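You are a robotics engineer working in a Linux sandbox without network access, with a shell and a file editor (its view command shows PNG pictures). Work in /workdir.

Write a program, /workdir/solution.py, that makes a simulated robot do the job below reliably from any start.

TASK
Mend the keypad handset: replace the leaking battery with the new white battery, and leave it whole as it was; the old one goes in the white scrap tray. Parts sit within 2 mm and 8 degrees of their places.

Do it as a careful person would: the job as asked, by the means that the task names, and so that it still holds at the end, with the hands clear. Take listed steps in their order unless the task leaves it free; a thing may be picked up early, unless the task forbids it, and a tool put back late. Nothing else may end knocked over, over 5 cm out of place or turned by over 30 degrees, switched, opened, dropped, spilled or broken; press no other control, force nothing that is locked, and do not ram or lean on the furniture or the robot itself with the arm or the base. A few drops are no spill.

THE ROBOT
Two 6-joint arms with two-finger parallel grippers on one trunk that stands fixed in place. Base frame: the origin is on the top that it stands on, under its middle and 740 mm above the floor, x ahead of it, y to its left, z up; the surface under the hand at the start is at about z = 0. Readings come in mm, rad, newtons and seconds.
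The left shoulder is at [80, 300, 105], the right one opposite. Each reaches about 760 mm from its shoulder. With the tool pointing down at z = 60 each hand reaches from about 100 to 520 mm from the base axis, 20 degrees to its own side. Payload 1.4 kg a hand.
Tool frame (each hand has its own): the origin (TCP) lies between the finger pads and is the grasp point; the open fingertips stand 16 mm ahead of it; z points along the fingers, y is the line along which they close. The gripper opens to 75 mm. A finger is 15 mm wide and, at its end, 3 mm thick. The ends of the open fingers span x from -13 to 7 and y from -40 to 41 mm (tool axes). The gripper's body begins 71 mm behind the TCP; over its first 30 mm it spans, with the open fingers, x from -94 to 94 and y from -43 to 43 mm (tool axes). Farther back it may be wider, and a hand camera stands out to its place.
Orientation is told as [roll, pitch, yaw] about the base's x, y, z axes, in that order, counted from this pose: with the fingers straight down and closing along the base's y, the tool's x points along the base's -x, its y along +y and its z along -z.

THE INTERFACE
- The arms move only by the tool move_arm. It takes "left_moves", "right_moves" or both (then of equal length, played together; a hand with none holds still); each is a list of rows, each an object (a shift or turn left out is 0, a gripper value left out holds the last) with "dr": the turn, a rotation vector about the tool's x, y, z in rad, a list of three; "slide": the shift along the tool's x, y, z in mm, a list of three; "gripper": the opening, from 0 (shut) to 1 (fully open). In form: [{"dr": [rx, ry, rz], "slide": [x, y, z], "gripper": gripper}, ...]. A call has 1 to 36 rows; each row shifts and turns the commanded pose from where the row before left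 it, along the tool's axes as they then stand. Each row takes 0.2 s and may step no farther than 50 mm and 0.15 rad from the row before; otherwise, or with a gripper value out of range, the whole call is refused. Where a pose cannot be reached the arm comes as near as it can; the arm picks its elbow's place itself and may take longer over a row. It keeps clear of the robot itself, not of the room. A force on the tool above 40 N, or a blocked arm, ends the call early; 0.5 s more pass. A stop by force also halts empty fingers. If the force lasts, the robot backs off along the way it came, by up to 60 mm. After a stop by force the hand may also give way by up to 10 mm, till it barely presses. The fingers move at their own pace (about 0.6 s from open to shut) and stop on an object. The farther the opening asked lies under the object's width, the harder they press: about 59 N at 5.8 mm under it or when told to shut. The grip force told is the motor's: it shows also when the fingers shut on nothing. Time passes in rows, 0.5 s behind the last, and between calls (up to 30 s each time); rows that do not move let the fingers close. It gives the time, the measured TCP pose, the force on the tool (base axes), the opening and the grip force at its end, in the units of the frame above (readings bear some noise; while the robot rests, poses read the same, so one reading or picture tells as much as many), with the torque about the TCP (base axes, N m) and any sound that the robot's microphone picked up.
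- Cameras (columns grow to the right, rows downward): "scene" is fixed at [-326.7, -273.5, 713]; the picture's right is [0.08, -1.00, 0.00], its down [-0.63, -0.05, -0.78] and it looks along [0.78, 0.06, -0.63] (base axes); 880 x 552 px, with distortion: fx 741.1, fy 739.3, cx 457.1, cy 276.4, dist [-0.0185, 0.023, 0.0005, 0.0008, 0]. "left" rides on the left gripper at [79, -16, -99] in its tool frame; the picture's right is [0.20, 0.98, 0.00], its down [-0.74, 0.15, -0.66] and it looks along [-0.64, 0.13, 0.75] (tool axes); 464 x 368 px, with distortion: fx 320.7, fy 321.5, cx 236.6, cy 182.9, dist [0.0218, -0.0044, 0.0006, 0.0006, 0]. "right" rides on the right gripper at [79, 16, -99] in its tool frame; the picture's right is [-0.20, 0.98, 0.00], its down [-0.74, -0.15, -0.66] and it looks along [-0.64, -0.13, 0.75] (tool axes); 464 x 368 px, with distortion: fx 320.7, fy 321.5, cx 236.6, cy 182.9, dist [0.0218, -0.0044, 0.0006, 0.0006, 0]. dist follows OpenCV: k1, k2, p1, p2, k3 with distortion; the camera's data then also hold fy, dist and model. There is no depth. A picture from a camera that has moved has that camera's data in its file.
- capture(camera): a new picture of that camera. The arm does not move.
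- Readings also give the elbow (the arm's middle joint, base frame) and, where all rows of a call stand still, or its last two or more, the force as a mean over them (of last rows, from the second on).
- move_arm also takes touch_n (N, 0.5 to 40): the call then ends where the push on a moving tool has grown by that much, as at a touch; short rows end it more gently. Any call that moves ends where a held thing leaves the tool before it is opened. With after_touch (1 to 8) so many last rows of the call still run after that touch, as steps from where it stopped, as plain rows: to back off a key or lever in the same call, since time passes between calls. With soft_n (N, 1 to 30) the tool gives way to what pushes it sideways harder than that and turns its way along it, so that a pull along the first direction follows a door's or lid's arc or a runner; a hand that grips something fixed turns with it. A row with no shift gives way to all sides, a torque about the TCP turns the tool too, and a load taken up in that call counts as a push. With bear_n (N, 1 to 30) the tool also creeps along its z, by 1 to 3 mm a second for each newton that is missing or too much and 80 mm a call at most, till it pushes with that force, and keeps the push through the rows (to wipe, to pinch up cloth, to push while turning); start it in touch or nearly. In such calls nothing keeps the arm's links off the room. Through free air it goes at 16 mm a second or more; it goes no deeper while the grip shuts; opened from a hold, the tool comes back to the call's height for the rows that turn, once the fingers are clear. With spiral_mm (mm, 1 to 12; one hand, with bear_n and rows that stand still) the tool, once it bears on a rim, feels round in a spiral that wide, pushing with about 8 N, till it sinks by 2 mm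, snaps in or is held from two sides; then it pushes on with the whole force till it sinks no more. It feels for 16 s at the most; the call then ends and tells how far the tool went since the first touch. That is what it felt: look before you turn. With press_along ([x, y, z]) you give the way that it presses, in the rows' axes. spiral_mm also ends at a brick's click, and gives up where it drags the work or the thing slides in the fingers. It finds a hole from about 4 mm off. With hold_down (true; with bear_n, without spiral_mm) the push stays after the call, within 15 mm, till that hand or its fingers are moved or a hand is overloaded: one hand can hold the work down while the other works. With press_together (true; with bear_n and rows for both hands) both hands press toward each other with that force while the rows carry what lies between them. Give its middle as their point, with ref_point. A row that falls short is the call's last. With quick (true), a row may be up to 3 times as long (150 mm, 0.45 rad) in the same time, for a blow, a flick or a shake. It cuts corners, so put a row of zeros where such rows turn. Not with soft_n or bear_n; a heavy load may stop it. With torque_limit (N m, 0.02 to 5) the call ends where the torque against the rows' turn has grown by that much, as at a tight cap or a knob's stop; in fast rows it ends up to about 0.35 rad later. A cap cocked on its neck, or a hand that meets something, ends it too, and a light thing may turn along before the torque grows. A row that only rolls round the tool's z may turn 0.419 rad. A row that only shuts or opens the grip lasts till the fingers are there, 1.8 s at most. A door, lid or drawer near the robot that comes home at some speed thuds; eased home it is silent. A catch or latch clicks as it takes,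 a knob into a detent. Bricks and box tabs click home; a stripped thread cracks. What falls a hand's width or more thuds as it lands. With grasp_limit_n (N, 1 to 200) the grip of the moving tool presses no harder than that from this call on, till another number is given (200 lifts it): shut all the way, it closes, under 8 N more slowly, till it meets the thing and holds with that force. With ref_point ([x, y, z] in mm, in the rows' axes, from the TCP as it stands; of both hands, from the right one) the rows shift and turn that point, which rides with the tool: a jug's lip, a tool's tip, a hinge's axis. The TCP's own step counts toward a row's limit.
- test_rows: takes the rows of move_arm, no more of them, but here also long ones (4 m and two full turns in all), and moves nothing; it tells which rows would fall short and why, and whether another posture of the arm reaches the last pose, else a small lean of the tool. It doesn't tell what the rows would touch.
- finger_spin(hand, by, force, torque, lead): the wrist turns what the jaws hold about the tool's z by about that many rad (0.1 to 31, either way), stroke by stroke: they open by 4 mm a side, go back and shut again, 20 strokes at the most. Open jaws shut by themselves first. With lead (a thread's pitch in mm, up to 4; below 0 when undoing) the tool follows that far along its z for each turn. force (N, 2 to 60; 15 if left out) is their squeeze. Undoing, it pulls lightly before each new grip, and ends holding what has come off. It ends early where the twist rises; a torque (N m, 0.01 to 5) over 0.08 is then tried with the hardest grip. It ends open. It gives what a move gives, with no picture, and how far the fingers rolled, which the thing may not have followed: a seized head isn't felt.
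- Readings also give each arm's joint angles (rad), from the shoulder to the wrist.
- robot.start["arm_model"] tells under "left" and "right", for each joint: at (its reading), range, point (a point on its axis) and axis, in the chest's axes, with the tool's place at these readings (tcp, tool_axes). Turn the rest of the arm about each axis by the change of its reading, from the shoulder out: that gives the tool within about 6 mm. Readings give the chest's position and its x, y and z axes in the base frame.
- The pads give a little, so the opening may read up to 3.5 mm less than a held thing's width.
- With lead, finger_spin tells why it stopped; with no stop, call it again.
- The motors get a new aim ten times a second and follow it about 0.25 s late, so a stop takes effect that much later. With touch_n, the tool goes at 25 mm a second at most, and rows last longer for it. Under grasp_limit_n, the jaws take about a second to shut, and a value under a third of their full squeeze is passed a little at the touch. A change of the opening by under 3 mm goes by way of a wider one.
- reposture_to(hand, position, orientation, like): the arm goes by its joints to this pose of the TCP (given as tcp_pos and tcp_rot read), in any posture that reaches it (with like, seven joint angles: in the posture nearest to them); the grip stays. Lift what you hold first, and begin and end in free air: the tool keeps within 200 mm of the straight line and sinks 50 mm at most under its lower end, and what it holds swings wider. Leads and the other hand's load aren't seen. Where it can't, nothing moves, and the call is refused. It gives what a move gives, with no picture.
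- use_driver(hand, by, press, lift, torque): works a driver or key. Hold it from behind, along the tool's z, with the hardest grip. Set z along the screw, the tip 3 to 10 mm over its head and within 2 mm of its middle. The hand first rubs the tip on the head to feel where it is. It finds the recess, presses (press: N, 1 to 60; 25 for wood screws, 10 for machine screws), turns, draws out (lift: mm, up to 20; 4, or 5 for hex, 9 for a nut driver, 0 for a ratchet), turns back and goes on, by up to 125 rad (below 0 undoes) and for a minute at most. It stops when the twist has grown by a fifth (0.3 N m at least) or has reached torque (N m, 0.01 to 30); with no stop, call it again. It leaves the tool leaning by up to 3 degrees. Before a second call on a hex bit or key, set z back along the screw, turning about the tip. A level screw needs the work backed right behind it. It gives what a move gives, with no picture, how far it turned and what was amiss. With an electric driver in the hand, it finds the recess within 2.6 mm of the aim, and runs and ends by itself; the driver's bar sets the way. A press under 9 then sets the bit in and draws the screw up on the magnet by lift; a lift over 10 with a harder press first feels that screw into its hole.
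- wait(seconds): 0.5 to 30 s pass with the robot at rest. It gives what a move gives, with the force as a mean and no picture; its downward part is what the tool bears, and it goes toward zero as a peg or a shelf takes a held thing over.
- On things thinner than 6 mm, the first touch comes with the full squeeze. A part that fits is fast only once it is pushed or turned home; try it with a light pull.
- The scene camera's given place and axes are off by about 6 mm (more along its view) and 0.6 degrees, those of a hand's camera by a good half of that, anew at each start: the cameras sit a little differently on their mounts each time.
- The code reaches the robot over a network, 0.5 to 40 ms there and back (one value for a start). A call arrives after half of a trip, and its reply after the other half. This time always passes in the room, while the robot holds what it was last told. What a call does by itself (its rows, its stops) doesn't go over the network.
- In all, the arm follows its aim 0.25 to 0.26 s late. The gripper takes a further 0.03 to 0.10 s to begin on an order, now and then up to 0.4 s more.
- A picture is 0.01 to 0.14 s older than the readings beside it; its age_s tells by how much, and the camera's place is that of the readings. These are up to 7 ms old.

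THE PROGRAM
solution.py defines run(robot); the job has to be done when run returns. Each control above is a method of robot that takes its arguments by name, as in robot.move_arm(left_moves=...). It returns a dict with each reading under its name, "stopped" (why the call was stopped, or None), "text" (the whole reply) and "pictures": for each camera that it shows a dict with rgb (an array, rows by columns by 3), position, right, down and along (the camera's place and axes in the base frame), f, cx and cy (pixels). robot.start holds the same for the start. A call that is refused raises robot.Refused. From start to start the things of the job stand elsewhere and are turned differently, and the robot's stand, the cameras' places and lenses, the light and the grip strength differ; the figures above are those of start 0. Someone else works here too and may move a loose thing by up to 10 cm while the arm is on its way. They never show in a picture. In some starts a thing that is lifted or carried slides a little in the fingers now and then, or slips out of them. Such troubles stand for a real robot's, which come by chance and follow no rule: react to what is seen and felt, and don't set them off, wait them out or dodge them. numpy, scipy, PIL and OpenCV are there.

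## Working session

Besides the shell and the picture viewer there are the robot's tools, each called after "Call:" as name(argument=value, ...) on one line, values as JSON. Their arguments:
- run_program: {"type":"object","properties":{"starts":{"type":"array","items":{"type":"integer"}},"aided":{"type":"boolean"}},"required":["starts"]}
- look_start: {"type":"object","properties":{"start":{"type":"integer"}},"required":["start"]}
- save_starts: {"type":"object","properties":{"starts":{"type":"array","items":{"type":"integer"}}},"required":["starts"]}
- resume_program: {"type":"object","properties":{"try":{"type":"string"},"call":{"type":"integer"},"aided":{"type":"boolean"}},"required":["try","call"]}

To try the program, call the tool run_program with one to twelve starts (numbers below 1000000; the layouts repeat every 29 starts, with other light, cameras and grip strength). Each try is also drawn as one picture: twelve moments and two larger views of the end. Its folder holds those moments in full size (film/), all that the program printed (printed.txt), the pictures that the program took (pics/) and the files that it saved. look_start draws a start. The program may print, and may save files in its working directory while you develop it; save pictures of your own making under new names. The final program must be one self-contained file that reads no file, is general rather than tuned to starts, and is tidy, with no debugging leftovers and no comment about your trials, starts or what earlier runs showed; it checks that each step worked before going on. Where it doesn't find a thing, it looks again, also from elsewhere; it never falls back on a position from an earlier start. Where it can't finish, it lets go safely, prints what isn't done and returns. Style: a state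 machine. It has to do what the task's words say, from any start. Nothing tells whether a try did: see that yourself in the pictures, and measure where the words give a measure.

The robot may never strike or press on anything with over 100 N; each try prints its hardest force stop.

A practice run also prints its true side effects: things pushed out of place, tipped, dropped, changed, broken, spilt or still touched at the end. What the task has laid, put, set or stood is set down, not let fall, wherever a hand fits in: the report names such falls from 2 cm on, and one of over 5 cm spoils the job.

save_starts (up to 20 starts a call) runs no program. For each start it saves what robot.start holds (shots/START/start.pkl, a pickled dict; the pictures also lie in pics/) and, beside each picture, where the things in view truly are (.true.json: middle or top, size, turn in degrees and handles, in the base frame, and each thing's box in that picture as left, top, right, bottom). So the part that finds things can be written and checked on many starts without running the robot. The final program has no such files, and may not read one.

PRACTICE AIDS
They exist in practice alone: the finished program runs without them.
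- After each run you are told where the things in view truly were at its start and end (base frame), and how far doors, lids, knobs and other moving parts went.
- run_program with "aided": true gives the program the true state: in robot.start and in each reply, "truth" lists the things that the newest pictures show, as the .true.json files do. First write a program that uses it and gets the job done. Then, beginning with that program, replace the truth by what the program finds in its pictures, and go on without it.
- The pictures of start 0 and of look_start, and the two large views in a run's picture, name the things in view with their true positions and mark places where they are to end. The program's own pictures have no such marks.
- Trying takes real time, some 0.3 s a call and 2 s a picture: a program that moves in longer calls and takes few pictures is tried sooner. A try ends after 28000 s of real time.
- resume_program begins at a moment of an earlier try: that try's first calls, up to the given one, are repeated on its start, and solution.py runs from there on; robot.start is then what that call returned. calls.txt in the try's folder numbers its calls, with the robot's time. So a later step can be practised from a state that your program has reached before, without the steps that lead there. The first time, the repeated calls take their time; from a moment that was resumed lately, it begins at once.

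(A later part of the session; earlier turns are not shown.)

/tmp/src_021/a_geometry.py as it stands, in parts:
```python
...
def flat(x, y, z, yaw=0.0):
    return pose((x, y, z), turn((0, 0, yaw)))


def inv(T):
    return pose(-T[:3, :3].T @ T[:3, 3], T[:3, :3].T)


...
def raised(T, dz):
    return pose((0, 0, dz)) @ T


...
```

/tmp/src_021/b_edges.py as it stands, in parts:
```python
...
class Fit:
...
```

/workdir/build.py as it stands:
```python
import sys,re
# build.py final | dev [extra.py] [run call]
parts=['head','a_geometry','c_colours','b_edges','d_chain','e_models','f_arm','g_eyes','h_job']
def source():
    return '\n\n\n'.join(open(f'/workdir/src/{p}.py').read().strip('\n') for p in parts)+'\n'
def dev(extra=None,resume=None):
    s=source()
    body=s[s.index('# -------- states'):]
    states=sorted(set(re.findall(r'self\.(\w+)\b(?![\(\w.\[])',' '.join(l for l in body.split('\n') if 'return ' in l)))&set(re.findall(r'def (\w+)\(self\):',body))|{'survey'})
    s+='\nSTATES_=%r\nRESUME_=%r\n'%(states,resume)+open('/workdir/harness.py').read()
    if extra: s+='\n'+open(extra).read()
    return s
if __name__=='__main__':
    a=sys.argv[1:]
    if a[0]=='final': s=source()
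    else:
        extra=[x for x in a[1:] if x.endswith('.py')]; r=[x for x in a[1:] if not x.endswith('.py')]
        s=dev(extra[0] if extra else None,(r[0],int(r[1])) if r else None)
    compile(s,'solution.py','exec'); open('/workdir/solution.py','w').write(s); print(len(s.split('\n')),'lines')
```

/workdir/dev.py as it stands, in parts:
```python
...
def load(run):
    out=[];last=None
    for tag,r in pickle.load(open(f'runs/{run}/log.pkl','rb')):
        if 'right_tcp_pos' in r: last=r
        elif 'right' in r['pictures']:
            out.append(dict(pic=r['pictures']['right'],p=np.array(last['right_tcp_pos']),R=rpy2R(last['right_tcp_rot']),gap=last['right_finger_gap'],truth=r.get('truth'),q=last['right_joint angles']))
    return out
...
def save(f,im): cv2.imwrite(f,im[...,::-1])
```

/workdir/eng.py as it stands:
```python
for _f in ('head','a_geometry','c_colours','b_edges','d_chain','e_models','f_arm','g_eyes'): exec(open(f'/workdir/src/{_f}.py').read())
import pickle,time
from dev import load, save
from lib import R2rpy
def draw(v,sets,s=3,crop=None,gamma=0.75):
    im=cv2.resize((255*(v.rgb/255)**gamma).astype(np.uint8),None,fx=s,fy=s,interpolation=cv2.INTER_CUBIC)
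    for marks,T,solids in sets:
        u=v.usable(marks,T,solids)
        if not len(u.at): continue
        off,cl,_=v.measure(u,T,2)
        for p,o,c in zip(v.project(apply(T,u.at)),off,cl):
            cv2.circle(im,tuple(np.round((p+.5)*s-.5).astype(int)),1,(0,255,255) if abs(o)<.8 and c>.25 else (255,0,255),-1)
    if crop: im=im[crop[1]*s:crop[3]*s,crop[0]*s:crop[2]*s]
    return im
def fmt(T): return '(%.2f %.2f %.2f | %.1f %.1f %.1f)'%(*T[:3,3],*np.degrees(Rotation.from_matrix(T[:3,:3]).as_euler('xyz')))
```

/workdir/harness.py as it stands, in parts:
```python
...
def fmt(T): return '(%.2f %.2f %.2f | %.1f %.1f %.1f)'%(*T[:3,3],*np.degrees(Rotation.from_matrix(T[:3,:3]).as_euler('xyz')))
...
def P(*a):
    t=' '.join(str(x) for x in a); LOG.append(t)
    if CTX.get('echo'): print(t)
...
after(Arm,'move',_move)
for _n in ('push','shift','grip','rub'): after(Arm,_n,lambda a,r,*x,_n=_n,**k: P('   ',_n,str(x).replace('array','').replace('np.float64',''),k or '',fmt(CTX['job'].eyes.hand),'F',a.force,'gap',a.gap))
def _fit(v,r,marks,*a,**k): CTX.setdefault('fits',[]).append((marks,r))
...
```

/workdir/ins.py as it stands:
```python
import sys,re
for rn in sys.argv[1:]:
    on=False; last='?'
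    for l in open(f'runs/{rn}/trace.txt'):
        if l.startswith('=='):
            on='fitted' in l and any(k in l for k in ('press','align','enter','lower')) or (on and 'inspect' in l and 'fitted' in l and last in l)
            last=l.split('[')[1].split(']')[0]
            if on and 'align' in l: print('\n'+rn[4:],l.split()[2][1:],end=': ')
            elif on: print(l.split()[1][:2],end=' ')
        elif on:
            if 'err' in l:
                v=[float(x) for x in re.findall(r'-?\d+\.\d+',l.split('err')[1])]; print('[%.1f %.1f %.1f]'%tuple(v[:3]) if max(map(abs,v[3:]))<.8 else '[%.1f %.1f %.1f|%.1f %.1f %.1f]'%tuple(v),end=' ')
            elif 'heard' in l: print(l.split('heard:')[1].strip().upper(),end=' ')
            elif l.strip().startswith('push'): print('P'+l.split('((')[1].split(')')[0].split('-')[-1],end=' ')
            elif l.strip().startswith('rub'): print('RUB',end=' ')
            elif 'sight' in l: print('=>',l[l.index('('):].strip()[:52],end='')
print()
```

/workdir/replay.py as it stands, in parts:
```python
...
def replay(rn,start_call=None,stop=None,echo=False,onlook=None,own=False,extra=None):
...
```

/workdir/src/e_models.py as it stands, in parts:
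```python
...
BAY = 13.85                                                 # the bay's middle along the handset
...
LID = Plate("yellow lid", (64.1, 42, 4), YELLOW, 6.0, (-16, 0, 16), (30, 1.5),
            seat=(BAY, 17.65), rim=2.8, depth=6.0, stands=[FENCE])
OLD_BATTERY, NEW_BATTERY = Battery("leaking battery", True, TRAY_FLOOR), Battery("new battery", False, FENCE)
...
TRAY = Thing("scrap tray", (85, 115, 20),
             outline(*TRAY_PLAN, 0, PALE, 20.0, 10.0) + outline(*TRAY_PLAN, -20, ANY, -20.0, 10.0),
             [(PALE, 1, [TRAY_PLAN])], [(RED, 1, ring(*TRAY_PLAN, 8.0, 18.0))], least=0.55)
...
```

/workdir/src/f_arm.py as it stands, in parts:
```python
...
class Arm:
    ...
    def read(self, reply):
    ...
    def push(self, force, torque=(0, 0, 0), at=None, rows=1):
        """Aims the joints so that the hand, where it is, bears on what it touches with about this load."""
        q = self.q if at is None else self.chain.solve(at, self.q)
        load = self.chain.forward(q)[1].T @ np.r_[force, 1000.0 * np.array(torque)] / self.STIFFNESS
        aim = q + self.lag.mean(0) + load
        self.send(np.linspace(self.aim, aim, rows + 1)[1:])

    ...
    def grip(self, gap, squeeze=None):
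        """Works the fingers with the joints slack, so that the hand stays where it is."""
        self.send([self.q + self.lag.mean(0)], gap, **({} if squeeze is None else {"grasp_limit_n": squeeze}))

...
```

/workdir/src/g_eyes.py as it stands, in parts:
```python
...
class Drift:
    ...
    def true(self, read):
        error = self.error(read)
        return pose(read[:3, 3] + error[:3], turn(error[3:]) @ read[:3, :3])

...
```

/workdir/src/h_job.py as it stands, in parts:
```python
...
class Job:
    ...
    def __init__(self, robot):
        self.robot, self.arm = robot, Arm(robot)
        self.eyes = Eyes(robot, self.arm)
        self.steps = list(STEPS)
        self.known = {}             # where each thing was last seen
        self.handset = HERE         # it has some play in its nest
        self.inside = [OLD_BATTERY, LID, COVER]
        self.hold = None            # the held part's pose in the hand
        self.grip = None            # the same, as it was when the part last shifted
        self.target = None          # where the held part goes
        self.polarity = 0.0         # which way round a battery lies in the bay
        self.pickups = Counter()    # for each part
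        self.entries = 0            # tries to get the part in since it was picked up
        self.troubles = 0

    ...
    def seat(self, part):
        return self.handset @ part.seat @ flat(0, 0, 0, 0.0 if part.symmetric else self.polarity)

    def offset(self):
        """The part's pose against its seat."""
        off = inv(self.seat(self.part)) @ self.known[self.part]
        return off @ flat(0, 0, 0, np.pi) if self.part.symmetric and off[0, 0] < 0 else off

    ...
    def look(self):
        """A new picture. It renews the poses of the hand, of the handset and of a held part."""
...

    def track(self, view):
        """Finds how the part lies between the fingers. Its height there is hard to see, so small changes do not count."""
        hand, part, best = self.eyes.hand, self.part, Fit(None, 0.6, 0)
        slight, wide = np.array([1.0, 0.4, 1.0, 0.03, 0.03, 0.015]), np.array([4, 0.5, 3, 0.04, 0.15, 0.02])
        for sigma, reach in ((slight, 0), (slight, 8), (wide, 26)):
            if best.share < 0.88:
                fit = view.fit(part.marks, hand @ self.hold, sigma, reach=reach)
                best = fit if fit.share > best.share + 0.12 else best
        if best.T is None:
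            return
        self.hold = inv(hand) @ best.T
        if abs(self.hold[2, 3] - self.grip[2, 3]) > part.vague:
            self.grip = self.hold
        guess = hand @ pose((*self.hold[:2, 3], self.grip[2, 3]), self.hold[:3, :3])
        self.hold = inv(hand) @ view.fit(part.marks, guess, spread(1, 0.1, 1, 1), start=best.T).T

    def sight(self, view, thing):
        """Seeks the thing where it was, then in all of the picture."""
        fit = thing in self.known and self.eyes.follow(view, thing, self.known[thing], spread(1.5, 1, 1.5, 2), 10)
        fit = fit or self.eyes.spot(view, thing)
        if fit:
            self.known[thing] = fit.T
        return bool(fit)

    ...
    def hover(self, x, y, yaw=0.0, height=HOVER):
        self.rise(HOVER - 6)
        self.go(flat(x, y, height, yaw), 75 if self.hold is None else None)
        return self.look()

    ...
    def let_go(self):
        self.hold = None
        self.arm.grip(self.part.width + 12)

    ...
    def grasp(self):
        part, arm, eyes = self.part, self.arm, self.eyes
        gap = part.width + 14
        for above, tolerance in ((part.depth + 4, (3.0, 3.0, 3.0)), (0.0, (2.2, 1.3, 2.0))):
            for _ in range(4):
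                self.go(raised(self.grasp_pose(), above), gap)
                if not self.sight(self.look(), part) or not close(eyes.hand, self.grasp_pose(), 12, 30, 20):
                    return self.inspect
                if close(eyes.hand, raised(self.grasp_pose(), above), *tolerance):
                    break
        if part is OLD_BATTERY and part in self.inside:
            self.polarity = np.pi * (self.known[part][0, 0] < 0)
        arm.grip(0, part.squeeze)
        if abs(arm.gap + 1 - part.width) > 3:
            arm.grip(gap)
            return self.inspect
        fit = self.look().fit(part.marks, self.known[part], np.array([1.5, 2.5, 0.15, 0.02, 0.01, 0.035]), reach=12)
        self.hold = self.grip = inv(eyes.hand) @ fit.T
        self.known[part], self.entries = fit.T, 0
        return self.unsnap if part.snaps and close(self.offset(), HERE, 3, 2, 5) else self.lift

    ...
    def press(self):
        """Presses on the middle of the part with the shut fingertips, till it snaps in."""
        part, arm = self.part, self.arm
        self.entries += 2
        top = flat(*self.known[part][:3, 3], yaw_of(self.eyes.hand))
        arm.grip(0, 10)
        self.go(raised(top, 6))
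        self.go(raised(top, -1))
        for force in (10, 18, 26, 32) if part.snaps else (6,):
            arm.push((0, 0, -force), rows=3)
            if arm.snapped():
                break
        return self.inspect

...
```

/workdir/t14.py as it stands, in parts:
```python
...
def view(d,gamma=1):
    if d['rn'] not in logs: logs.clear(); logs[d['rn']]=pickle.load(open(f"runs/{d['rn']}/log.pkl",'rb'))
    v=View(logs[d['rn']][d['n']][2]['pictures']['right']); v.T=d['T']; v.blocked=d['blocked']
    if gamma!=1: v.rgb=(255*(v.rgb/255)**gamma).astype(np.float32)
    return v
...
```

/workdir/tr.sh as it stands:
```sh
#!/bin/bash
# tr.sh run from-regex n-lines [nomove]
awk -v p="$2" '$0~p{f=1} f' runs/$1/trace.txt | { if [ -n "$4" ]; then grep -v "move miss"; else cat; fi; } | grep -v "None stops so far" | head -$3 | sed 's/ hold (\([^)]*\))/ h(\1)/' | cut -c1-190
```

```bash
cd /workdir; python ins.py 023_start5 023_start13 023_start3 | cut -c1-420; grep "sight scrap" runs/023_start7/trace.txt | cut -c1-170; ./tr.sh 023_start7 'carry .leaking' 16 1
```

```text
start5 new: [-3.7 0.3 6.9] [-0.8 1.3 9.3] [-0.6 0.9 9.3] en [-0.0 -0.3 3.1] lo P5 in => (14.36 -0.65 13.75 | -0.0 0.0 0.2) 0.99/100 0.99/100
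start5 yellow: [0.2 -0.7 2.3] [-0.5 -0.1 4.2] en [0.8 0.3 1.6] lo P5 in => (13.67 0.37 18.81 | -0.1 -0.1 0.1) 1.00/100pr P10 SNAP P18 in => (13.82 0.10 17.65 | -0.0 -0.0 -0.2) 1.00/100 1.00/10
start5 green: [-0.1 0.5 13.8] en [0.2 0.3 6.1] lo P5 in => (14.67 0.43 20.66 | -0.2 -0.1 0.4) 0.99/199pr SNAP P10 in => (14.53 0.21 19.63 | 0.0 0.0 0.4) 0.99/198 0.99/198
start13 new: [-2.0 -0.5 7.0] [-0.2 0.1 7.5] en [-0.4 -0.5 3.4] lo P5 in => (14.41 0.05 13.76 | -0.0 -0.0 0.0) 0.99/100 0.99/100
start13 yellow: [2.1 0.5 6.0] [1.3 0.6 5.2] [-0.2 0.2 6.4] en [0.1 -0.1 0.7] lo P5 SNAP in => (13.55 0.19 18.88 | -0.1 -0.1 0.3) 1.00/100pr P10 in => (13.48 0.13 19.00 | -0.2 -0.0 0.3) 1.00/100pr P10 in => (13.46 0.14 19.09 | -0.1 -0.0 0.3) 1.00/100pr P10 in => (13.63 -0.01 22.26 | -0.4 -3.0 0.3) 1.00/100
start13 yellow: [1.4 -0.6 7.5|-0.2 -0.9 -0.3] [1.4 -0.6 7.5|-0.1 -0.8 -0.3] [1.5 -0.6 7.7] en [1.5 -0.7 7.7] RUB [2.0 0.4 6.8|0.2 -1.6 -0.3] RUB [-0.3 -0.1 1.1] lo P5 in => (13.14 -0.30 18.88 | -0.2 -0.1 0.4) 1.00/100pr P10 P18 P26 P32 in => (13.02 -0.35 19.12 | -0.0 0.0 0.3) 1.00/100pr P10 P18 P26 P32 in => (13.08 -0.34 19.16 | 0.0 0.0 0.3) 1.00/100pr P10 P18 P26 P32 in => (13.13 -0.35 19.15 | -0.1 0.0 0.3) 1.00/100
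start13 yellow: [-1.4 0.4 6.1] [-0.2 -0.2 3.7] en [0.5 -0.0 1.6] lo P5 SNAP in => (14.36 -0.24 18.90 | -0.1 -0.1 0.1) 1.00/100pr P10 in => (14.20 -0.22 19.12 | -0.1 -0.0 0.1) 1.00/100pr P10 in => (14.19 -0.26 19.11 | 0.1 -0.0 0.0) 1.00/100pr P10 in => (14.12 -0.16 19.15 | 0.1 0.0 0.0) 1.00/100
start13 yellow: [1.5 1.5 7.9] [-0.5 -0.9 4.9] en [0.3 0.1 1.1] lo P5 SNAP in => (13.89 -0.16 18.92 | -0.2 -0.1 0.3) 1.00/100pr P10 in => (13.76 -0.24 19.10 | -0.1 -0.0 0.2) 1.00/100pr P10 in => (13.79 -0.19 19.16 | 0.1 0.0 0.3) 1.00/100pr P10 in => (13.83 -0.21 19.12 | -0.0 0.0 0.3) 1.00/100
start13 yellow: [1.3 0.9 8.3] [-0.9 -0.1 4.1] en [0.4 0.0 1.0] lo P5 in => (14.05 -0.27 18.92 | -0.2 -0.1 0.1) 1.00/100pr P10 SNAP P18 in => (13.86 -0.40 17.66 | -0.0 -0.0 0.0) 1.00/100 1.00/10
start13 green: [-3.4 0.1 11.0] [-3.9 -1.2 11.1] [0.3 0.1 12.0] en [-0.2 -0.0 5.3] lo P5 in => (14.55 -0.20 20.46 | -0.0 -0.3 0.1) 0.99/199pr SNAP P10 in => (14.16 -0.40 19.63 | 0.0 0.0 0.1) 1.00/199 0.99/199
start3 new: [-0.6 1.6 9.0|-1.1 0.8 0.1] [-0.9 1.6 6.6] [0.9 -0.2 9.0] en [-0.1 -0.3 3.5] lo P5 in => (14.26 -0.02 13.75 | -0.0 0.0 0.0) 1.00/100 1.00/100
start3 yellow: [-0.3 -0.4 4.2] en [0.5 0.1 0.8] lo P5 in => (14.23 -0.03 18.72 | 0.0 -0.2 0.3) 1.00/100pr P10 SNAP P18 in => (13.99 -0.21 17.65 | -0.0 -0.0 0.1) 1.00/100 1.00/10
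start3 green: [-0.8 -1.2 14.6] [-1.8 -0.8 10.4] [-1.1 -0.2 10.8] en [1.0 0.1 8.4] RUB [0.1 -0.2 2.7] lo SNAP P5 in => (14.84 0.06 19.64 | -0.0 0.0 0.5) 0.99/199 0.99/199
    sight scrap tray False None 0.17/103 0.17/103 0.18/103 0.26/101 0.23/104 0.24/103
    sight scrap tray False None 0.42/106 0.42/106 0.42/106
    sight scrap tray False None 0.59/96 0.68/92 0.56/94 0.59/91 0.61/92 0.61/92
    sight scrap tray True (149.73 -0.05 19.41 | -0.7 2.0 -0.5) 0.99/190 0.99/190 0.77/188 0.42/210 0.42/210 0.41/210
    sight scrap tray False (149.73 -0.05 19.41 | -0.7 2.0 -0.5) 0.74/68 0.72/74 0.00/44 0.00/34 0.00/0
    sight scrap tray False (149.73 -0.05 19.41 | -0.7 2.0 -0.5) 0.24/127 0.23/127 0.31/183 0.43/181 0.50/179
    sight scrap tray True (151.00 1.06 19.36 | -2.5 -2.5 -0.7) 0.80/174
    sight scrap tray False (151.00 1.06 19.36 | -2.5 -2.5 -0.7) 0.87/116 0.81/117 0.81/117 0.80/116 0.35/120 0.35/120 0.35/120
    sight scrap tray False (151.00 1.06 19.36 | -2.5 -2.5 -0.7) 0.87/109 0.84/107 0.84/108 0.84/107 0.30/117 0.30/117 0.29/117
    sight scrap tray False (151.00 1.06 19.36 | -2.5 -2.5 -0.7) 0.68/120 0.88/120 0.68/122 0.91/120 0.88/120 0.00/0 0.00/0 0.00/0
    sight scrap tray False (151.00 1.06 19.36 | -2.5 -2.5 -0.7) 0.95/121 0.89/122 0.97/122 0.96/122 0.89/122 0.06/71 0.08/71 0.09/70
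    sight scrap tray False (151.00 1.06 19.36 | -2.5 -2.5 -0.7) 0.79/112 0.13/148 0.18/147 0.17/149 0.79/108 0.62/109 0.76/108 0.07/55
    sight scrap tray False (151.00 1.06 19.36 | -2.5 -2.5 -0.7) 0.69/59 0.73/59
    sight scrap tray False (151.00 1.06 19.36 | -2.5 -2.5 -0.7) 0.48/29 0.61/28 0.33/57 0.52/29 0.40/52 0.35/144 0.35/144 0.35/144
    sight scrap tray False (151.00 1.06 19.36 | -2.5 -2.5 -0.7) 0.60/48 0.70/47 0.11/143 0.11/142 0.11/142
    sight scrap tray False (151.00 1.06 19.36 | -2.5 -2.5 -0.7) 0.00/0 0.39/109 0.41/109 0.40/110
    sight scrap tray False (151.00 1.06 19.36 | -2.5 -2.5 -0.7) 0.00/0
    sight scrap tray False (151.00 1.06 19.36 | -2.5 -2.5 -0.7) 0.00/0 0.25/146 0.25/146 0.25/146
== carry [leaking battery put in the scrap tray] call 74 t=86.7
  look#76 hand (83.10 -0.37 30.73 | -0.2 -2.1 0.2) d1.1? h(-1.40 0.22 7.50 | 0.4 1.7 0.3) 0.82/66 err (-68.30 0.05 28.18 | 0.2 -0.4 0.4)
    sight scrap tray False (149.73 -0.05 19.41 | -0.7 2.0 -0.5) 0.74/68 0.72/74 0.00/44 0.00/34 0.00/0
  look#78 UNPLACED hand (153.13 1.29 33.32 | 0.2 -3.7 0.1) d0.0? h(-1.40 0.17 7.50 | 0.6 1.3 0.4) 0.85/66 err (1.53 1.46 30.72 | 0.8 -2.4 0.2)
    sight scrap tray False (149.73 -0.05 19.41 | -0.7 2.0 -0.5) 0.24/127 0.23/127 0.31/183 0.43/181 0.50/179
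  look#80 hand (145.97 -2.22 29.38 | 0.6 -3.1 -0.1) d5.5? h(-1.40 0.17 7.50 | 0.6 1.3 0.4) 0.72/67 err (-5.58 -2.04 26.80 | 1.2 -1.8 -0.0)
    sight scrap tray True (151.00 1.06 19.36 | -2.5 -2.5 -0.7) 0.80/174
  look#82 hand (154.84 -1.87 33.24 | 0.5 -5.1 -0.4) d3.6? h(1.38 -0.39 3.29 | -0.2 -0.8 -0.0) 0.83/66 err (4.90 -3.39 26.64 | 0.3 -6.0 -0.8)
    sight scrap tray False (151.00 1.06 19.36 | -2.5 -2.5 -0.7) 0.87/116 0.81/117 0.81/117 0.80/116 0.35/120 0.35/120 0.35/120
  look#84 hand (156.34 1.98 36.41 | 1.5 -5.7 -0.2) d1.7? h(1.39 -0.37 3.28 | -0.2 -0.8 -0.1) 0.85/66 err (6.40 0.41 29.81 | 1.2 -6.5 -0.7)
    sight scrap tray False (151.00 1.06 19.36 | -2.5 -2.5 -0.7) 0.87/109 0.84/107 0.84/108 0.84/107 0.30/117 0.30/117 0.29/117
  look#86 hand (112.09 -0.86 40.98 | -0.4 1.4 -0.0) d3.5? h(0.31 0.03 5.29 | -0.3 1.0 -0.2) 0.73/66 err (-38.47 -1.57 36.26 | -0.8 2.4 -0.6)
    sight scrap tray False (151.00 1.06 19.36 | -2.5 -2.5 -0.7) 0.68/120 0.88/120 0.68/122 0.91/120 0.88/120 0.00/0 0.00/0 0.00/0
  look#88 hand (100.44 60.85 42.96 | 0.9 -1.8 0.2) d0.8? h(0.34 0.03 5.30 | -0.0 1.0 -0.1) 0.73/66 err (-49.94 60.11 38.27 | 0.8 -0.8 -0.4)
    sight scrap tray False (151.00 1.06 19.36 | -2.5 -2.5 -0.7) 0.95/121 0.89/122 0.97/122 0.96/122 0.89/122 0.06/71 0.08/71 0.09/70
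  look#90 hand (100.06 -110.88 37.03 | -0.3 -0.1 0.1) d1.6? h(0.34 0.03 5.30 | -0.7 0.9 -0.3) 0.73/66 err (-51.44 -111.50 32.33 | -1.0 0.7 -0.6)
```

```bash
cd /workdir; ./tr.sh 023_start13 'enter .yellow lid fitted' 52 | cut -c1-170; cat > t16.py <<'E'
import numpy as np
from replay import replay
G=replay('023_start7',64,90); globals().update(G)
j=job
ims=[]
for n in (72,74,76,82,86,88):
    v=views[n]
    h=v.T@inv(j.eyes.mount); v.blocked[:]=0
    ims.append(draw(v,[(OLD_BATTERY.marks,h@flat(0.3,0,5.3),[])],s=4,crop=(160,60,310,220)))
save('v/a.png',np.vstack([np.hstack(ims[:3]),np.hstack(ims[3:])]))
E
grep "== grasp .leak" runs/023_start7/trace.txt
```

```text
== enter [yellow lid fitted] call 152 t=152.1
    move miss [1.49 0.26 0.74] [ 0.01 -0.39  0.32] F [-0.2  0.4  0.7] gap 40.8
  look#154 hand (13.63 -0.17 11.66 | -2.2 0.2 0.3) d1.5 h(0.31 -0.06 6.68 | 2.3 -0.4 -0.1) 1.00/80 hs(0.0 0.1 0.1) err (0.11 -0.13 0.68 | 0.1 -0.1 0.2)
== lower [yellow lid fitted] call 154 t=153.5
    push ((0, 0, -5),) {'at': array([[   1.  ,   -0.  ,   -0.02,  374.48],
       [   0.  ,    1.  ,    0.03, -158.06],
       [   0.02,   -0.03,    1.  ,   20.23],
       [   0.  ,    0.  ,    0.  ,    1.  ]]), 'rows': 3} (13.73 -0.07 11.26 | -2.2 0.2 0.3) F [ 0.3 -0.5  2.8] gap 40.8
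      >> None heard: snap
    grip (54,)  (13.14 0.02 11.86 | -2.2 0.3 0.3) F [-2.4 -0.7 -0.7] gap 53.8
== inspect [yellow lid fitted] call 156 t=156.5
    move miss [-1.75 -0.01 -0.28] [-0.21  0.47 -0.  ] F [-1.8 -0.7 -3.9] gap 53.8
    move miss [ 0.61 -0.58  1.35] [-0.22 -0.43  0.41] F [ 5.3  2.2 -0.1] gap 74.8
  look#159 hand (14.32 -0.25 43.23 | -0.4 -0.4 0.6) d0.2
    sight yellow lid True (13.55 0.19 18.88 | -0.1 -0.1 0.3) 1.00/100
== press [yellow lid fitted] call 159 t=158.2
    grip (0, 10)  (13.70 -0.05 42.83 | -0.4 -0.1 0.6) F [0.3 0.3 0.4] gap 26.9
    move miss [ 0.28 -0.85  1.62] [-0.04 -0.18 -0.02] F [3.  1.4 2.3] gap 17.9
    move miss [-1.78  0.9   0.29] [-0.15  0.05 -0.02] F [2.6 0.3 1.5] gap 0.2
    push ((0, 0, -10),) {'rows': 3} (12.30 -0.12 17.39 | -0.3 0.0 0.6) F [1.6 0.1 7.9] gap 0.2
== inspect [yellow lid fitted] call 163 t=164.6
    move miss [-2.96 -1.59 -1.61] [-0.18  0.9  -0.12] F [-0.6 -0.2 -2.1] gap 0.2
    move miss [-0.66  0.53  0.34] [ 0.01 -0.09 -0.04] F [-2.4 -1.3 -2.1] gap 74.9
  look#166 hand (13.81 0.99 41.97 | 0.3 -0.3 0.4) d1.0
    sight yellow lid True (13.48 0.13 19.00 | -0.2 -0.0 0.3) 1.00/100
== press [yellow lid fitted] call 166 t=166.1
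    grip (0, 10)  (14.19 0.81 42.47 | 0.4 -0.3 0.4) F [ 1.1  0.4 -0.7] gap 58.5
    move miss [-0.46  1.01 -0.64] [-0.17  0.07 -0.01] F [ 3.8 -0.5  1.8] gap 41.8
    move miss [-0.65  0.52 -0.55] [-0.    0.37  0.22] F [ 0.  -1.1  1.6] gap 27.3
    push ((0, 0, -10),) {'rows': 3} (13.99 0.25 17.25 | 0.1 0.1 0.5) F [-1.7 -0.2  3.7] gap 0.2
== inspect [yellow lid fitted] call 170 t=171.7
    move miss [-3.68  0.53 -1.18] [-0.22  0.37  0.12] F [ 3.6  1.4 -1.3] gap 0.2
    move miss [0.16 1.11 0.18] [ 0.23 -0.3  -0.41] F [ 3.2  0.9 -1.7] gap 74.3
  look#173 hand (12.97 0.72 42.37 | -0.0 -0.1 -0.2) d0.8
    sight yellow lid True (13.46 0.14 19.09 | -0.1 -0.0 0.3) 1.00/100
== press [yellow lid fitted] call 173 t=173.7
    grip (0, 10)  (13.19 1.20 42.37 | -0.0 -0.2 -0.2) F [3.2 2.1 0.3] gap 62.1
    move miss [-1.39  0.19 -0.32] [ 0.22 -0.09  0.22] F [-0.5  0.   0.5] gap 50.4
    move miss [-1.95 -0.35 -2.53] [-0.17  0.14  0.09] F [0.6 0.7 1.7] gap 42.1
    push ((0, 0, -10),) {'rows': 3} (11.37 -0.01 15.12 | -0.2 0.1 -0.1) F [2.6 1.6 4.1] gap 41.3
== inspect [yellow lid fitted] call 177 t=177.8
    move miss [ 0.11  0.07 -3.45] [-0.06  0.27  0.13] F [ 0.2 -0.1 -2.8] gap 41.3
    move miss [0.76 0.55 2.06] [ 0.17 -0.28 -0.16] F [ 0.1  0.  -2. ] gap 74.7
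  look#180 hand (14.91 1.04 43.98 | 0.2 -0.5 0.0) d0.8
    sight yellow lid True (13.63 -0.01 22.26 | -0.4 -3.0 0.3) 1.00/100
== grasp [yellow lid fitted] call 180 t=179.5
    move miss [ 0.83  0.22 -0.05] [ 0.03 -0.24 -0.11] F [6.2 2.4 1.5] gap 56.8
  look#182 hand (14.64 -1.03 25.81 | -0.4 -3.0 0.1) d1.3
    sight yellow lid True (13.44 -0.02 22.58 | -0.3 -2.9 0.3) 0.87/116
    move miss [ 0.45  0.7  -1.45] [ 0.15  0.19 -0.08] F [-3.3 -1.   0. ] gap 56.8
  look#184 hand (14.47 0.59 15.69 | -0.2 -3.0 0.3) d0.6?
    sight yellow lid True (12.84 -0.06 23.33 | 0.0 -2.3 0.4) 0.98/116
== grasp [leaking battery put in the scrap tray] call 66 t=81.2
```

```bash
cd /workdir; python - <<'E'
import pickle,numpy as np
log=pickle.load(open('runs/023_start13/log.pkl','rb'))
for n,(name,k,r) in enumerate(log):
    ex=[l for l in r['text'].split('\n') if 'heard' in l]
    if ex: print(n,name,r.get('t'),ex,[m.get('gripper') for m in k.get('right_moves',[])][:1],r.get('right_finger_gap'),r.get('right_wrist_force'))
print(log[156][2]['text'])
E
./tr.sh 023_start13 'lower .yellow lid fitted. call 2[01]' 34 | grep -v "^ *\[" | cut -c1-150; python t16.py
```

```text
30 move_arm 46.3 ['heard: pop'] [None] 48.9 [-3.7, -0.8, -2.9]
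60 move_arm 71.9 ['heard: pop'] [None] 41.1 [-2.4, -1.1, -1.3]
156 move_arm 156.5 ['heard: snap'] [0.72] 53.8 [-2.4, -0.7, -0.7]
250 move_arm 254.6 ['heard: pop'] [None] 40.8 [-1.0, -0.1, -1.9]
264 move_arm 265.9 ['heard: snap'] [0.72] 53.8 [0.5, 0.3, 1.0]
295 move_arm 294.9 ['heard: pop'] [None] 40.8 [-0.8, 0.3, -0.1]
310 move_arm 306.8 ['heard: snap'] [0.72] 54.1 [0.5, 0.3, 1.1]
347 move_arm 341.9 ['heard: pop'] [None] 41.1 [-1.3, -0.2, -0.6]
369 move_arm 361.5 ['heard: snap'] [None] 0.1 [2.9, 0.1, 15.5]
402 move_arm 392.8 ['heard: snap'] [None] 24.1 [3.4, 0.2, 1.8]
t: 156.5
left_tcp_pos: [397.9, 294.2, 115.7]
left_tcp_rot: [-0.012, 0.005, 0.0]
left_wrist_force: [0.3, -0.7, 0.8]
left_torque: [-0.02, 0.01, 0.03]
left_finger_gap: 75.1
left_gripper_force: 0.1
left_joint angles: [0.01, 0.436, 0.0, 1.33, 1.381, 1.559, 0.01]
left_elbow: [192.1, 301.2, 343.4]
right_tcp_pos: [373.6, -157.3, 37.1]
right_tcp_rot: [-0.035, -0.023, 0.002]
right_wrist_force: [-2.4, -0.7, -0.7]
right_torque: [0.02, -0.03, 0.02]
right_finger_gap: 53.8
right_gripper_force: 0.0
right_joint angles: [0.398, 0.466, 0.0, 1.595, 1.072, 1.611, 0.396]
right_elbow: [189.1, -245.9, 341.7]
right joints allow a turn about the tool's z of: [1.571, -2.618]
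chest position: [0.0, 0.0, 104.9]
chest axes: [[1.0, 0.0, 0.0], [0.0, 1.0, 0.0], [0.0, 0.0, 1.0]]
heard: snap
== lower [yellow lid fitted] call 206 t=210.7
    push ((0, 0, -5),) {'at': array([[   1.  ,   -0.01,   -0.01,  372.56],
    grip (54,)  (15.85 -0.39 15.08 | 0.7 0.2 0.5) F [0.8 0.2 0.5] gap 53.6
== inspect [yellow lid fitted] call 208 t=213.8
    move miss [-2.65 -1.35 -2.37] [-0.06  0.38 -0.09] F [-0.1  0.  -1.1] gap 53.6
    move miss [-1.63 -0.18 -0.96] [ 0.07 -0.04 -0.1 ] F [ 0.   0.3 -1.6] gap 74.5
  look#211 hand (10.77 -0.60 39.99 | 0.0 0.3 0.0) d1.5
    sight yellow lid True (13.14 -0.30 18.88 | -0.2 -0.1 0.4) 1.00/100
== press [yellow lid fitted] call 211 t=216.0
    grip (0, 10)  (10.33 -1.08 39.12 | 0.1 0.6 -0.0) F [-1.5  0.3 -0.5] gap 58.7
    move miss [-2.63 -1.28 -3.89] [-0.33  0.24  0.1 ] F [1.7 0.8 1.8] gap 28.7
    move miss [-1.11 -0.88  0.12] [ 0.18  0.13 -0.17] F [-2.1 -0.9  2.8] gap 16.7
    push ((0, 0, -10),) {'rows': 3} (12.18 -1.01 17.62 | 0.0 -0.0 -0.0) F [3.2 0.  9. ] gap 0.0
    push ((0, 0, -18),) {'rows': 3} (11.92 -1.02 17.03 | -0.0 -0.3 -0.1) F [ 3.2  1.1 11.5] gap 0.0
    push ((0, 0, -26),) {'rows': 3} (12.06 -1.70 16.43 | 0.0 -0.7 -0.1) F [ 2.8  2.1 16.5] gap 0.0
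    push ((0, 0, -32),) {'rows': 3} (11.77 -1.78 16.14 | 0.3 -1.4 -0.2) F [ 2.5  2.3 18.3] gap 0.0
== inspect [yellow lid fitted] call 218 t=225.1
    move miss [-1.64 -0.37 -1.78] [0.01 0.55 0.01] F [-0.2 -0.3 -1.9] gap 0.0
    move miss [-0.28 -0.04  0.63] [0.08 0.05 0.1 ] F [-3.1 -1.6 -0.2] gap 75.0
  look#221 hand (12.64 -0.26 43.40 | -0.0 -0.1 0.4) d0.8
    sight yellow lid True (13.02 -0.35 19.12 | -0.0 0.0 0.3) 1.00/100
== press [yellow lid fitted] call 221 t=227.5
    grip (0, 10)  (13.64 -0.82 43.78 | 0.1 -0.3 0.3) F [4.2 2.3 1.9] gap 57.0
    move miss [-2.    0.19  0.01] [-0.06  0.32  0.33] F [3.9 1.4 1.9] gap 45.0
    move miss [-1.11 -1.68  0.31] [-0.17  0.33 -0.19] F [-1.9  0.   4.4] gap 33.3
    push ((0, 0, -10),) {'rows': 3} (12.26 -1.79 18.13 | -0.2 0.2 0.4) F [-1.3 -0.2  3.7] gap 19.1
    push ((0, 0, -18),) {'rows': 3} (12.77 -2.00 17.83 | -0.3 0.0 0.4) F [ 2.6  2.3 10.3] gap 0.0
    push ((0, 0, -26),) {'rows': 3} (12.29 -1.62 17.14 | -0.3 -0.1 0.4) F [ 1.8  0.7 20.1] gap 0.0
    push ((0, 0, -32),) {'rows': 3} (12.81 -2.28 16.54 | -0.2 -0.3 0.3) F [ 2.1  2.5 18.5] gap 0.0
== inspect [yellow lid fitted] call 228 t=235.4
    move miss [-0.28  1.01  1.27] [-0.    0.72  0.01] F [-2.1 -0.9 -1.8] gap 0.0
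```

View /workdir/v/a.png

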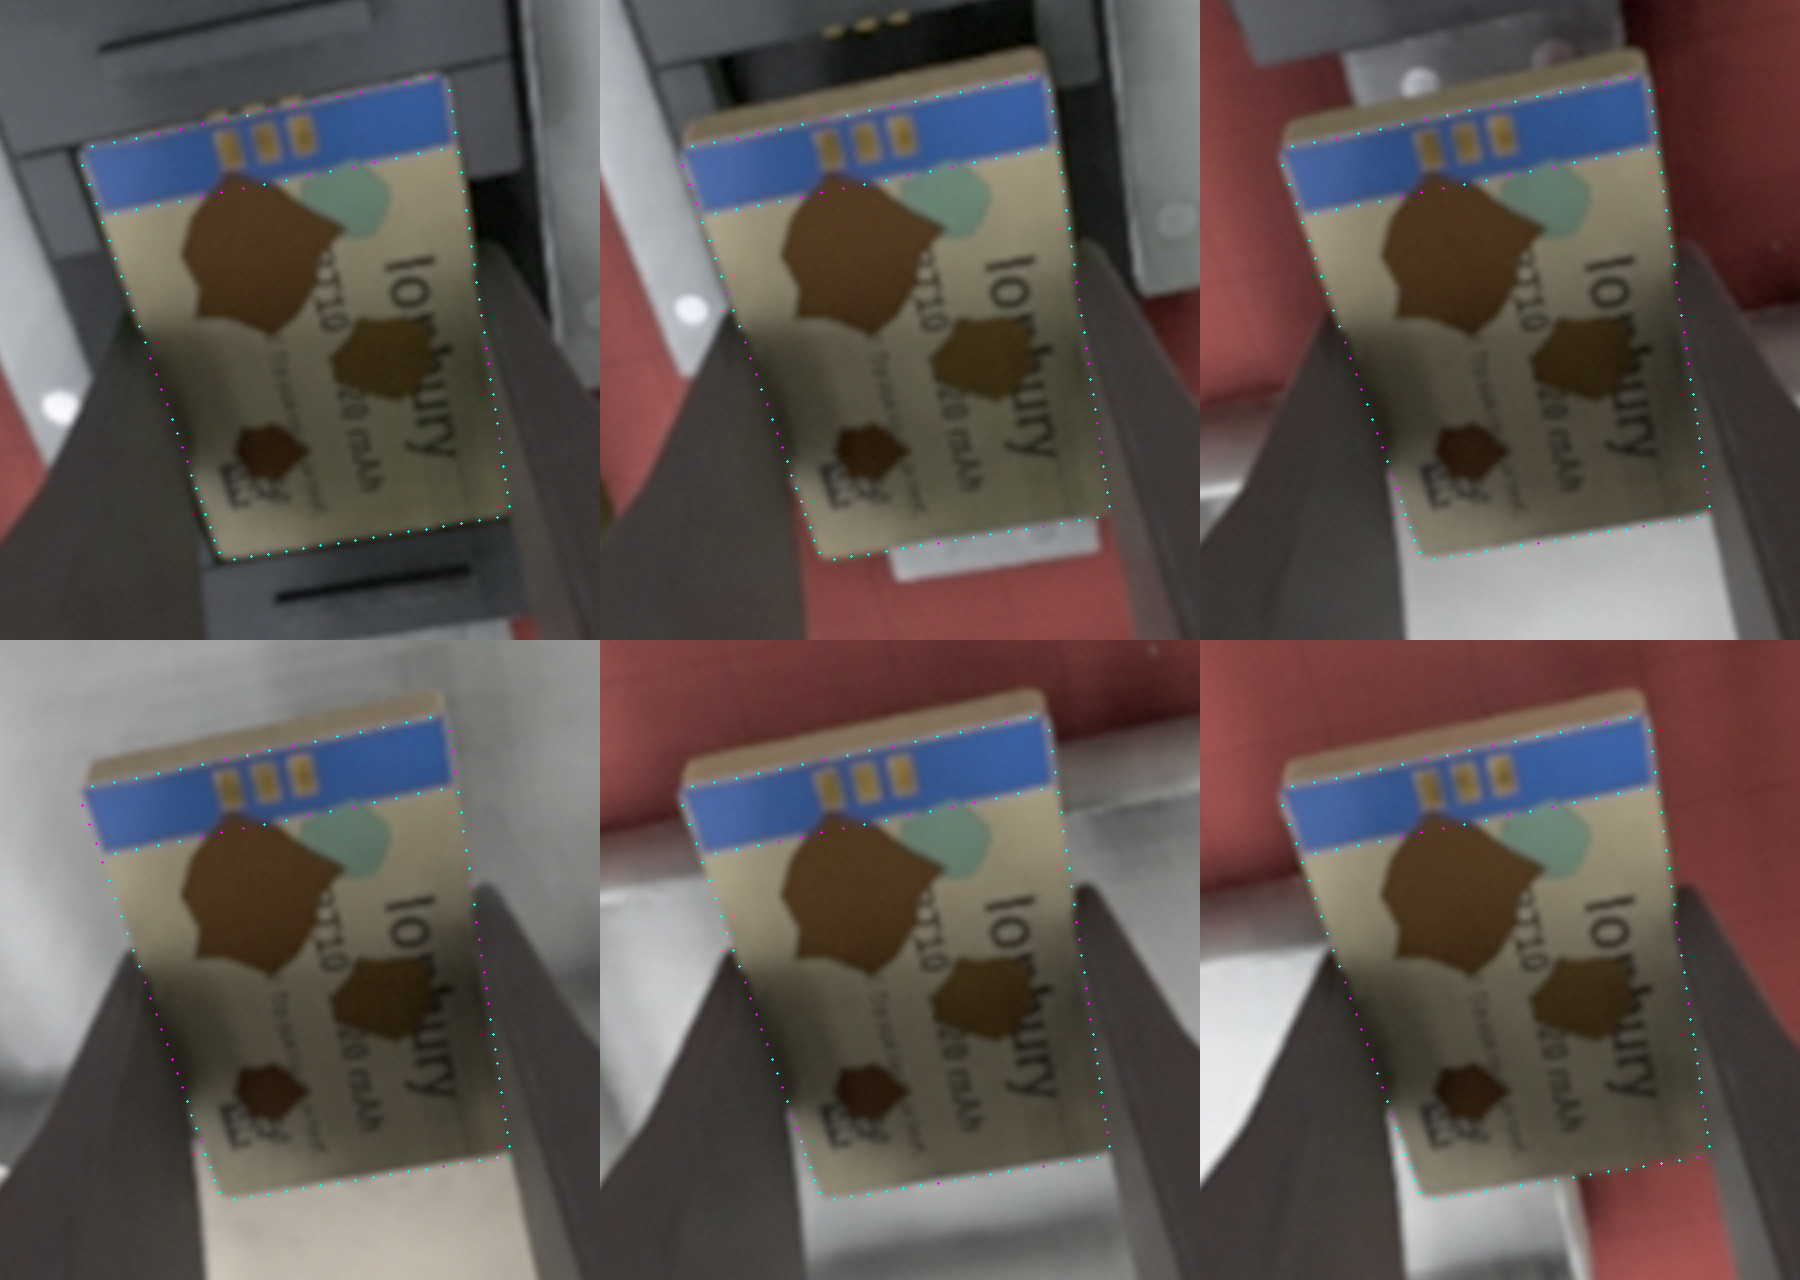

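```bash
cd /workdir; python - <<'E'
s=open('src/h_job.py').read()
a=s.index("    def track(self"); b=s.index("    def sight(self")
s=s[:a]+'''    def track(self, view):
        """Finds how the part lies between the fingers. A big change counts only if it fits clearly better."""
        hand, part = self.eyes.hand, self.part
        guess, best = hand @ self.hold, Fit(None, 0.55, 0)
        slight = np.array([1.0, 0.4, 1.0 if part.vague < 1 else 0.02, 0.03, 0.03, 0.015])
        for sigma, reach in ((slight, 0), (slight, 8), (np.array([4, 0.5, 3, 0.04, 0.15, 0.02]), 26)):
            if best.share < 0.88:
                fit = view.fit(part.marks, guess, sigma, reach=reach)
                best = fit if fit.share > best.share + 0.12 else best
        if best.T is not None:
            self.hold = inv(hand) @ best.T

'''+s[b:]
s=s.replace("        self.grip = None            # the same, as it was when the part last shifted\n","").replace("self.hold = self.grip = ","self.hold = ")
s=s.replace("        arm.grip(0, 10)\n","        arm.grip(0, 200)\n")
open('src/h_job.py','w').write(s)
s=open('harness.py').read()
s=s.replace("k or '',fmt(CTX","{a:b for a,b in k.items() if a!='at'} or '',fmt(CTX")
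open('harness.py','w').write(s)
E
cat > x3.py <<'E'
def experiment(j):
    st=j.enter
    for var in 'BACBACBC':
        P('#### ',var)
        while st.__name__!='lower': st=st()
        arm=j.arm; z=j.offset()[2,3]
        if var=='A': arm.push((0,0,-5),at=raised(arm.pose,-z),rows=3)
        if var=='B': arm.push((0,0,-5),at=raised(arm.pose,-z),rows=3); arm.push((0,0,3),rows=2)
        if var=='C': arm.push((0,0,0),rows=1)
        j.look()
        j.known[LID]=j.seat(LID); j.let_go()
        j.sight(j.hover(BAY,0),LID); P('RESULT',var,arm.sounds,fmt(j.offset()))
        st=j.grasp
E
python build.py dev x3.py 023_start13 152
```

```text
1419 lines
```

Call:
resume_program(try="023_start13", call=152)

```text
start 13: the program ran to its end; ended at 316 s after 211 calls; force stops 0; side effects: none; picture: runs/024_start13/film.png
truly, at the start (base frame, mm): new white battery middle [220.0, -240.0, 19.0], turned 0.0 degrees; green battery cover middle [375.0, -160.0, 23.0], turned 0.0 degrees; scrap top [357.0, -278.0, 13.0], turned -159.0 degrees; white scrap tray middle [357.0, -278.0, 19.0], turned -159.0 degrees; battery change leaflet middle [342.0, 159.0, 133.0], turned 4.0 degrees; red work board middle [360.0, -180.0, 8.0], turned 0.0 degrees; keypad handset middle [360.0, -160.0, 19.0], turned 0.0 degrees; yellow polishing cloth middle [789.0, 108.0, 16.0]
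truly, at the end (base frame, mm): yellow sealing lid middle [374.0, -161.0, 26.0], turned 1.0 degrees; green battery cover middle [463.0, -233.0, 15.0], turned 0.0 degrees; leaking battery middle [357.0, -274.0, 16.0], turned -1.0 degrees; scrap top [357.0, -275.0, 13.0], turned -159.0 degrees; keypad handset middle [360.0, -160.0, 19.0], turned 0.0 degrees; red work board middle [360.0, -180.0, 8.0], turned 0.0 degrees; white scrap tray middle [357.0, -275.0, 19.0], turned -159.0 degrees; battery change leaflet middle [342.0, 159.0, 133.0], turned 4.0 degrees; yellow polishing cloth middle [789.0, 108.0, 16.0]
calls 211 pics 83 real 415 t 315.8 states 42 grasps 7
```

```bash
cd /workdir; grep -B8 "RESULT" runs/024_start13/trace.txt | grep -E "RESULT|err|grip|push|heard" | sed 's/.*hold/hold/' | cut -c1-150; grep -E "sight scrap|sight leak" runs/023_start13/trace.txt | cut -c1-100
```

```text
    push ((0, 0, -5),) {'rows': 3} (13.47 -0.06 10.52 | -2.4 0.2 0.1) F [-2.3 -0.3  1.4] gap 40.8
    push ((0, 0, 3),) {'rows': 2} (12.73 -0.55 11.31 | -2.4 0.5 0.1) F [-4.7 -1.6 -2.1] gap 40.8
hold (0.66 -0.01 6.56 | 1.7 -0.2 0.1) 1.00/80 hs(0.4 -0.1 0.2) err (0.12 -0.07 0.19 | -0.6 0.0 0.1)
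    grip (54,)  (14.03 -0.62 11.19 | -2.3 0.1 0.2) F [ 0.1  0.3 -0.6] gap 54.3
RESULT B ['heard: snap'] (-0.11 -0.09 0.01 | -0.0 -0.0 0.2)
    push ((0, 0, -5),) {'rows': 3} (13.40 -1.10 12.31 | -0.2 0.4 0.4) F [ 0.7 -0.1  4.4] gap 40.9
hold (0.83 0.08 6.16 | -0.1 -0.5 -0.0) 1.00/79 hs(0.3 -0.1 0.4) err (0.04 -0.20 0.98 | -0.1 -0.1 0.0)
      >> None heard: snap
    grip (54,)  (12.80 -0.82 12.58 | -0.1 0.4 0.4) F [-0.8  0.7 -0.7] gap 53.9
RESULT A ['heard: snap'] (-0.02 -0.18 1.20 | -0.1 -0.1 0.1)
hold (-1.09 0.09 6.68 | 0.1 0.2 0.0) 1.00/81 hs(0.3 0.3 -0.1) err (-0.05 -0.30 1.27 | 0.3 -0.6 0.5)
    push ((0, 0, 0),) {'rows': 1} (14.98 -1.16 11.67 | 0.2 -0.5 0.1) F [-2.1 -0.8  1.4] gap 41.2
hold (-1.08 0.09 6.66 | 0.1 0.2 0.0) 1.00/81 hs(0.3 0.3 -0.1) err (-0.12 -0.35 1.20 | 0.3 -0.5 0.5)
    grip (54,)  (15.42 -0.04 12.21 | 0.2 -0.8 0.3) F [ 0.9  0.4 -0.1] gap 53.9
RESULT C [] (-0.01 -0.30 1.09 | -0.1 -0.2 0.4)
    push ((0, 0, -5),) {'rows': 3} (11.89 -0.32 12.10 | -0.6 -0.0 -0.1) F [-0.3 -0.5  3.1] gap 40.9
    push ((0, 0, 3),) {'rows': 2} (11.37 0.09 13.77 | -0.6 0.1 0.1) F [-3.2 -3.  -1.1] gap 40.9
hold (1.69 0.08 6.70 | 0.5 -0.2 -0.0) 1.00/80 hs(-0.3 -0.2 0.2) err (0.33 0.38 2.30 | -0.2 -0.2 -0.2)
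    grip (54,)  (12.58 0.57 13.25 | -0.7 -0.2 0.0) F [-1.3 -0.5  0.5] gap 53.9
RESULT B [] (0.10 0.13 1.26 | -0.1 -0.1 -0.1)
    push ((0, 0, -5),) {'rows': 3} (12.11 -0.22 11.58 | 0.2 0.5 0.2) F [-1.3  1.1  4.8] gap 40.9
hold (1.23 0.05 7.04 | -0.0 -0.4 -0.1) 1.00/78 hs(-0.3 -0.0 0.2) err (-0.19 0.33 1.09 | 0.2 0.2 -0.0)
      >> None heard: snap
    grip (54,)  (11.79 1.00 12.20 | 0.2 0.5 0.4) F [ 1.3 -0.1  1. ] gap 53.7
RESULT A ['heard: snap'] (-0.07 0.36 1.23 | -0.2 -0.1 0.0)
hold (0.40 0.10 5.45 | 0.4 0.1 0.1) 1.00/83 hs(0.3 -0.0 0.3) err (-0.11 0.30 1.38 | -0.1 -0.4 -0.2)
    push ((0, 0, 0),) {'rows': 1} (12.89 0.61 14.08 | -0.4 -0.5 0.1) F [-1.6 -0.3  0.6] gap 41.0
hold (0.47 0.09 5.34 | 0.3 0.1 0.1) 1.00/82 hs(0.3 0.1 0.4) err (-0.19 0.13 1.32 | -0.2 -0.4 -0.2)
    grip (54,)  (13.51 0.24 13.72 | -0.5 -0.5 0.1) F [-1.1  0.1 -0.1] gap 54.2
RESULT C [] (-0.14 0.22 1.21 | -0.2 -0.1 -0.2)
    push ((0, 0, -5),) {'rows': 3} (15.24 -0.44 13.41 | 0.5 -0.2 0.2) F [0.8 1.3 5.5] gap 40.7
    push ((0, 0, 3),) {'rows': 2} (14.83 0.29 14.99 | 0.6 -0.1 0.2) F [ 3.5  0.4 -0.5] gap 40.7
hold (-1.48 0.10 5.22 | -0.2 0.1 -0.0) 1.00/83 hs(-0.3 -0.3 0.2) err (-0.13 -0.24 1.42 | 0.2 -0.0 0.1)
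    grip (54,)  (14.50 0.53 13.75 | 0.4 -0.1 0.3) F [-2.3 -0.8 -1.1] gap 53.9
RESULT B [] (-0.24 -0.19 1.16 | -0.1 -0.1 0.1)
hold (0.89 0.09 4.44 | 0.1 -1.1 -0.3) 1.00/83 hs(-0.4 -0.2 0.1) err (0.26 -0.54 0.98 | 0.1 0.3 0.3)
    push ((0, 0, 0),) {'rows': 1} (12.35 -1.01 14.61 | -0.1 1.5 0.8) F [-1.5  0.1  0.2] gap 40.8
hold (0.90 0.09 4.42 | 0.1 -1.1 -0.3) 1.00/81 hs(-0.4 -0.2 0.1) err (0.30 -0.53 0.99 | 0.1 0.3 0.3)
    grip (54,)  (13.09 -0.83 14.14 | -0.0 1.3 0.7) F [-1.3 -0.1 -0.4] gap 54.0
RESULT C [] (0.16 -0.46 1.08 | -0.2 -0.2 0.3)
    sight scrap tray True (-2.33 -117.60 17.91 | -0.2 -1.0 20.9) 0.99/157 1.00/156 0.10/133 0.06/135
    sight leaking battery True (14.18 0.02 13.75 | -0.0 0.0 0.4) 0.96/100 0.96/100
    sight leaking battery True (14.18 0.04 13.76 | -0.0 0.0 0.4) 0.96/100 0.96/100
    sight leaking battery True (14.19 0.00 13.76 | -0.0 0.0 0.4) 0.98/100 0.98/100
    sight leaking battery True (14.17 0.06 13.76 | -0.0 0.0 0.4) 0.96/100 0.97/100
    sight leaking battery True (14.13 0.12 13.76 | -0.0 0.0 0.5) 0.97/100 0.97/100
    sight leaking battery True (14.13 0.13 13.76 | -0.0 0.0 0.5) 0.97/100 0.97/100
    sight scrap tray False (-2.33 -117.60 17.91 | -0.2 -1.0 20.9) 0.88/129 0.88/129 0.91/128 0.68/12
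    sight scrap tray True (-2.08 -117.37 17.57 | -0.4 -1.3 20.8) 0.97/165
    sight leaking battery True (-2.84 -116.82 10.00 | -0.0 0.0 -1.0) 0.96/100 0.94/100
    sight scrap tray True (-2.31 -117.53 17.93 | -0.2 -1.0 20.9) 0.93/169
    sight leaking battery True (-2.84 -116.81 10.00 | -0.0 0.0 -1.0) 0.95/100 0.94/100
    sight scrap tray True (-2.28 -117.46 17.92 | -0.3 -1.0 20.8) 0.93/175
```

```bash
cd /workdir; cat > t17.py <<'E'
import numpy as np,pickle
from replay import replay
G=replay('023_start13',None,14); globals().update(G)
v1=views[7]
G2=replay('023_start7',None,14); v2=G2['views'][13]
T1=flat(-2.5,-117.6,20,np.radians(21)); T2=flat(150,0,20)
save('v/a.png',np.hstack([draw(v1,[(TRAY.marks,T1,[])],s=3,crop=(90,0,400,300)),draw(v2,[(TRAY.marks,T2,[])],s=3,crop=(90,0,400,300))]))
E
python t17.py; python - <<'E'
import json,glob
for s in (13,7):
    d=json.load(open(glob.glob(f'/workdir/shots/{s}/**/*scene*.true.json',recursive=True)[0]))
    for t in (d if isinstance(d,list) else d.get('things',d)):
        if 'scrap' in str(t): print(t)
E
```

```text
{'name': 'scrap', 'top': [357.0, -278.0, 13.0], 'size': [79.0, 109.0], 'yaw': -159.0}
{'name': 'white scrap tray', 'centre': [357.0, -278.0, 19.0], 'size': [85.0, 115.0, 20.0], 'yaw': -159.0, 'tilt': 0, 'foot_top_z': [9.0, 29.0], 'box': [349, 389, 470, 453]}
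{'name': 'scrap', 'top': [510.0, -160.0, 13.0], 'size': [79.0, 109.0], 'yaw': 0.0}
{'name': 'white scrap tray', 'centre': [510.0, -160.0, 19.0], 'size': [85.0, 115.0, 20.0], 'yaw': 0.0, 'tilt': 0, 'foot_top_z': [9.0, 29.0], 'box': [401, 279, 469, 332]}
```

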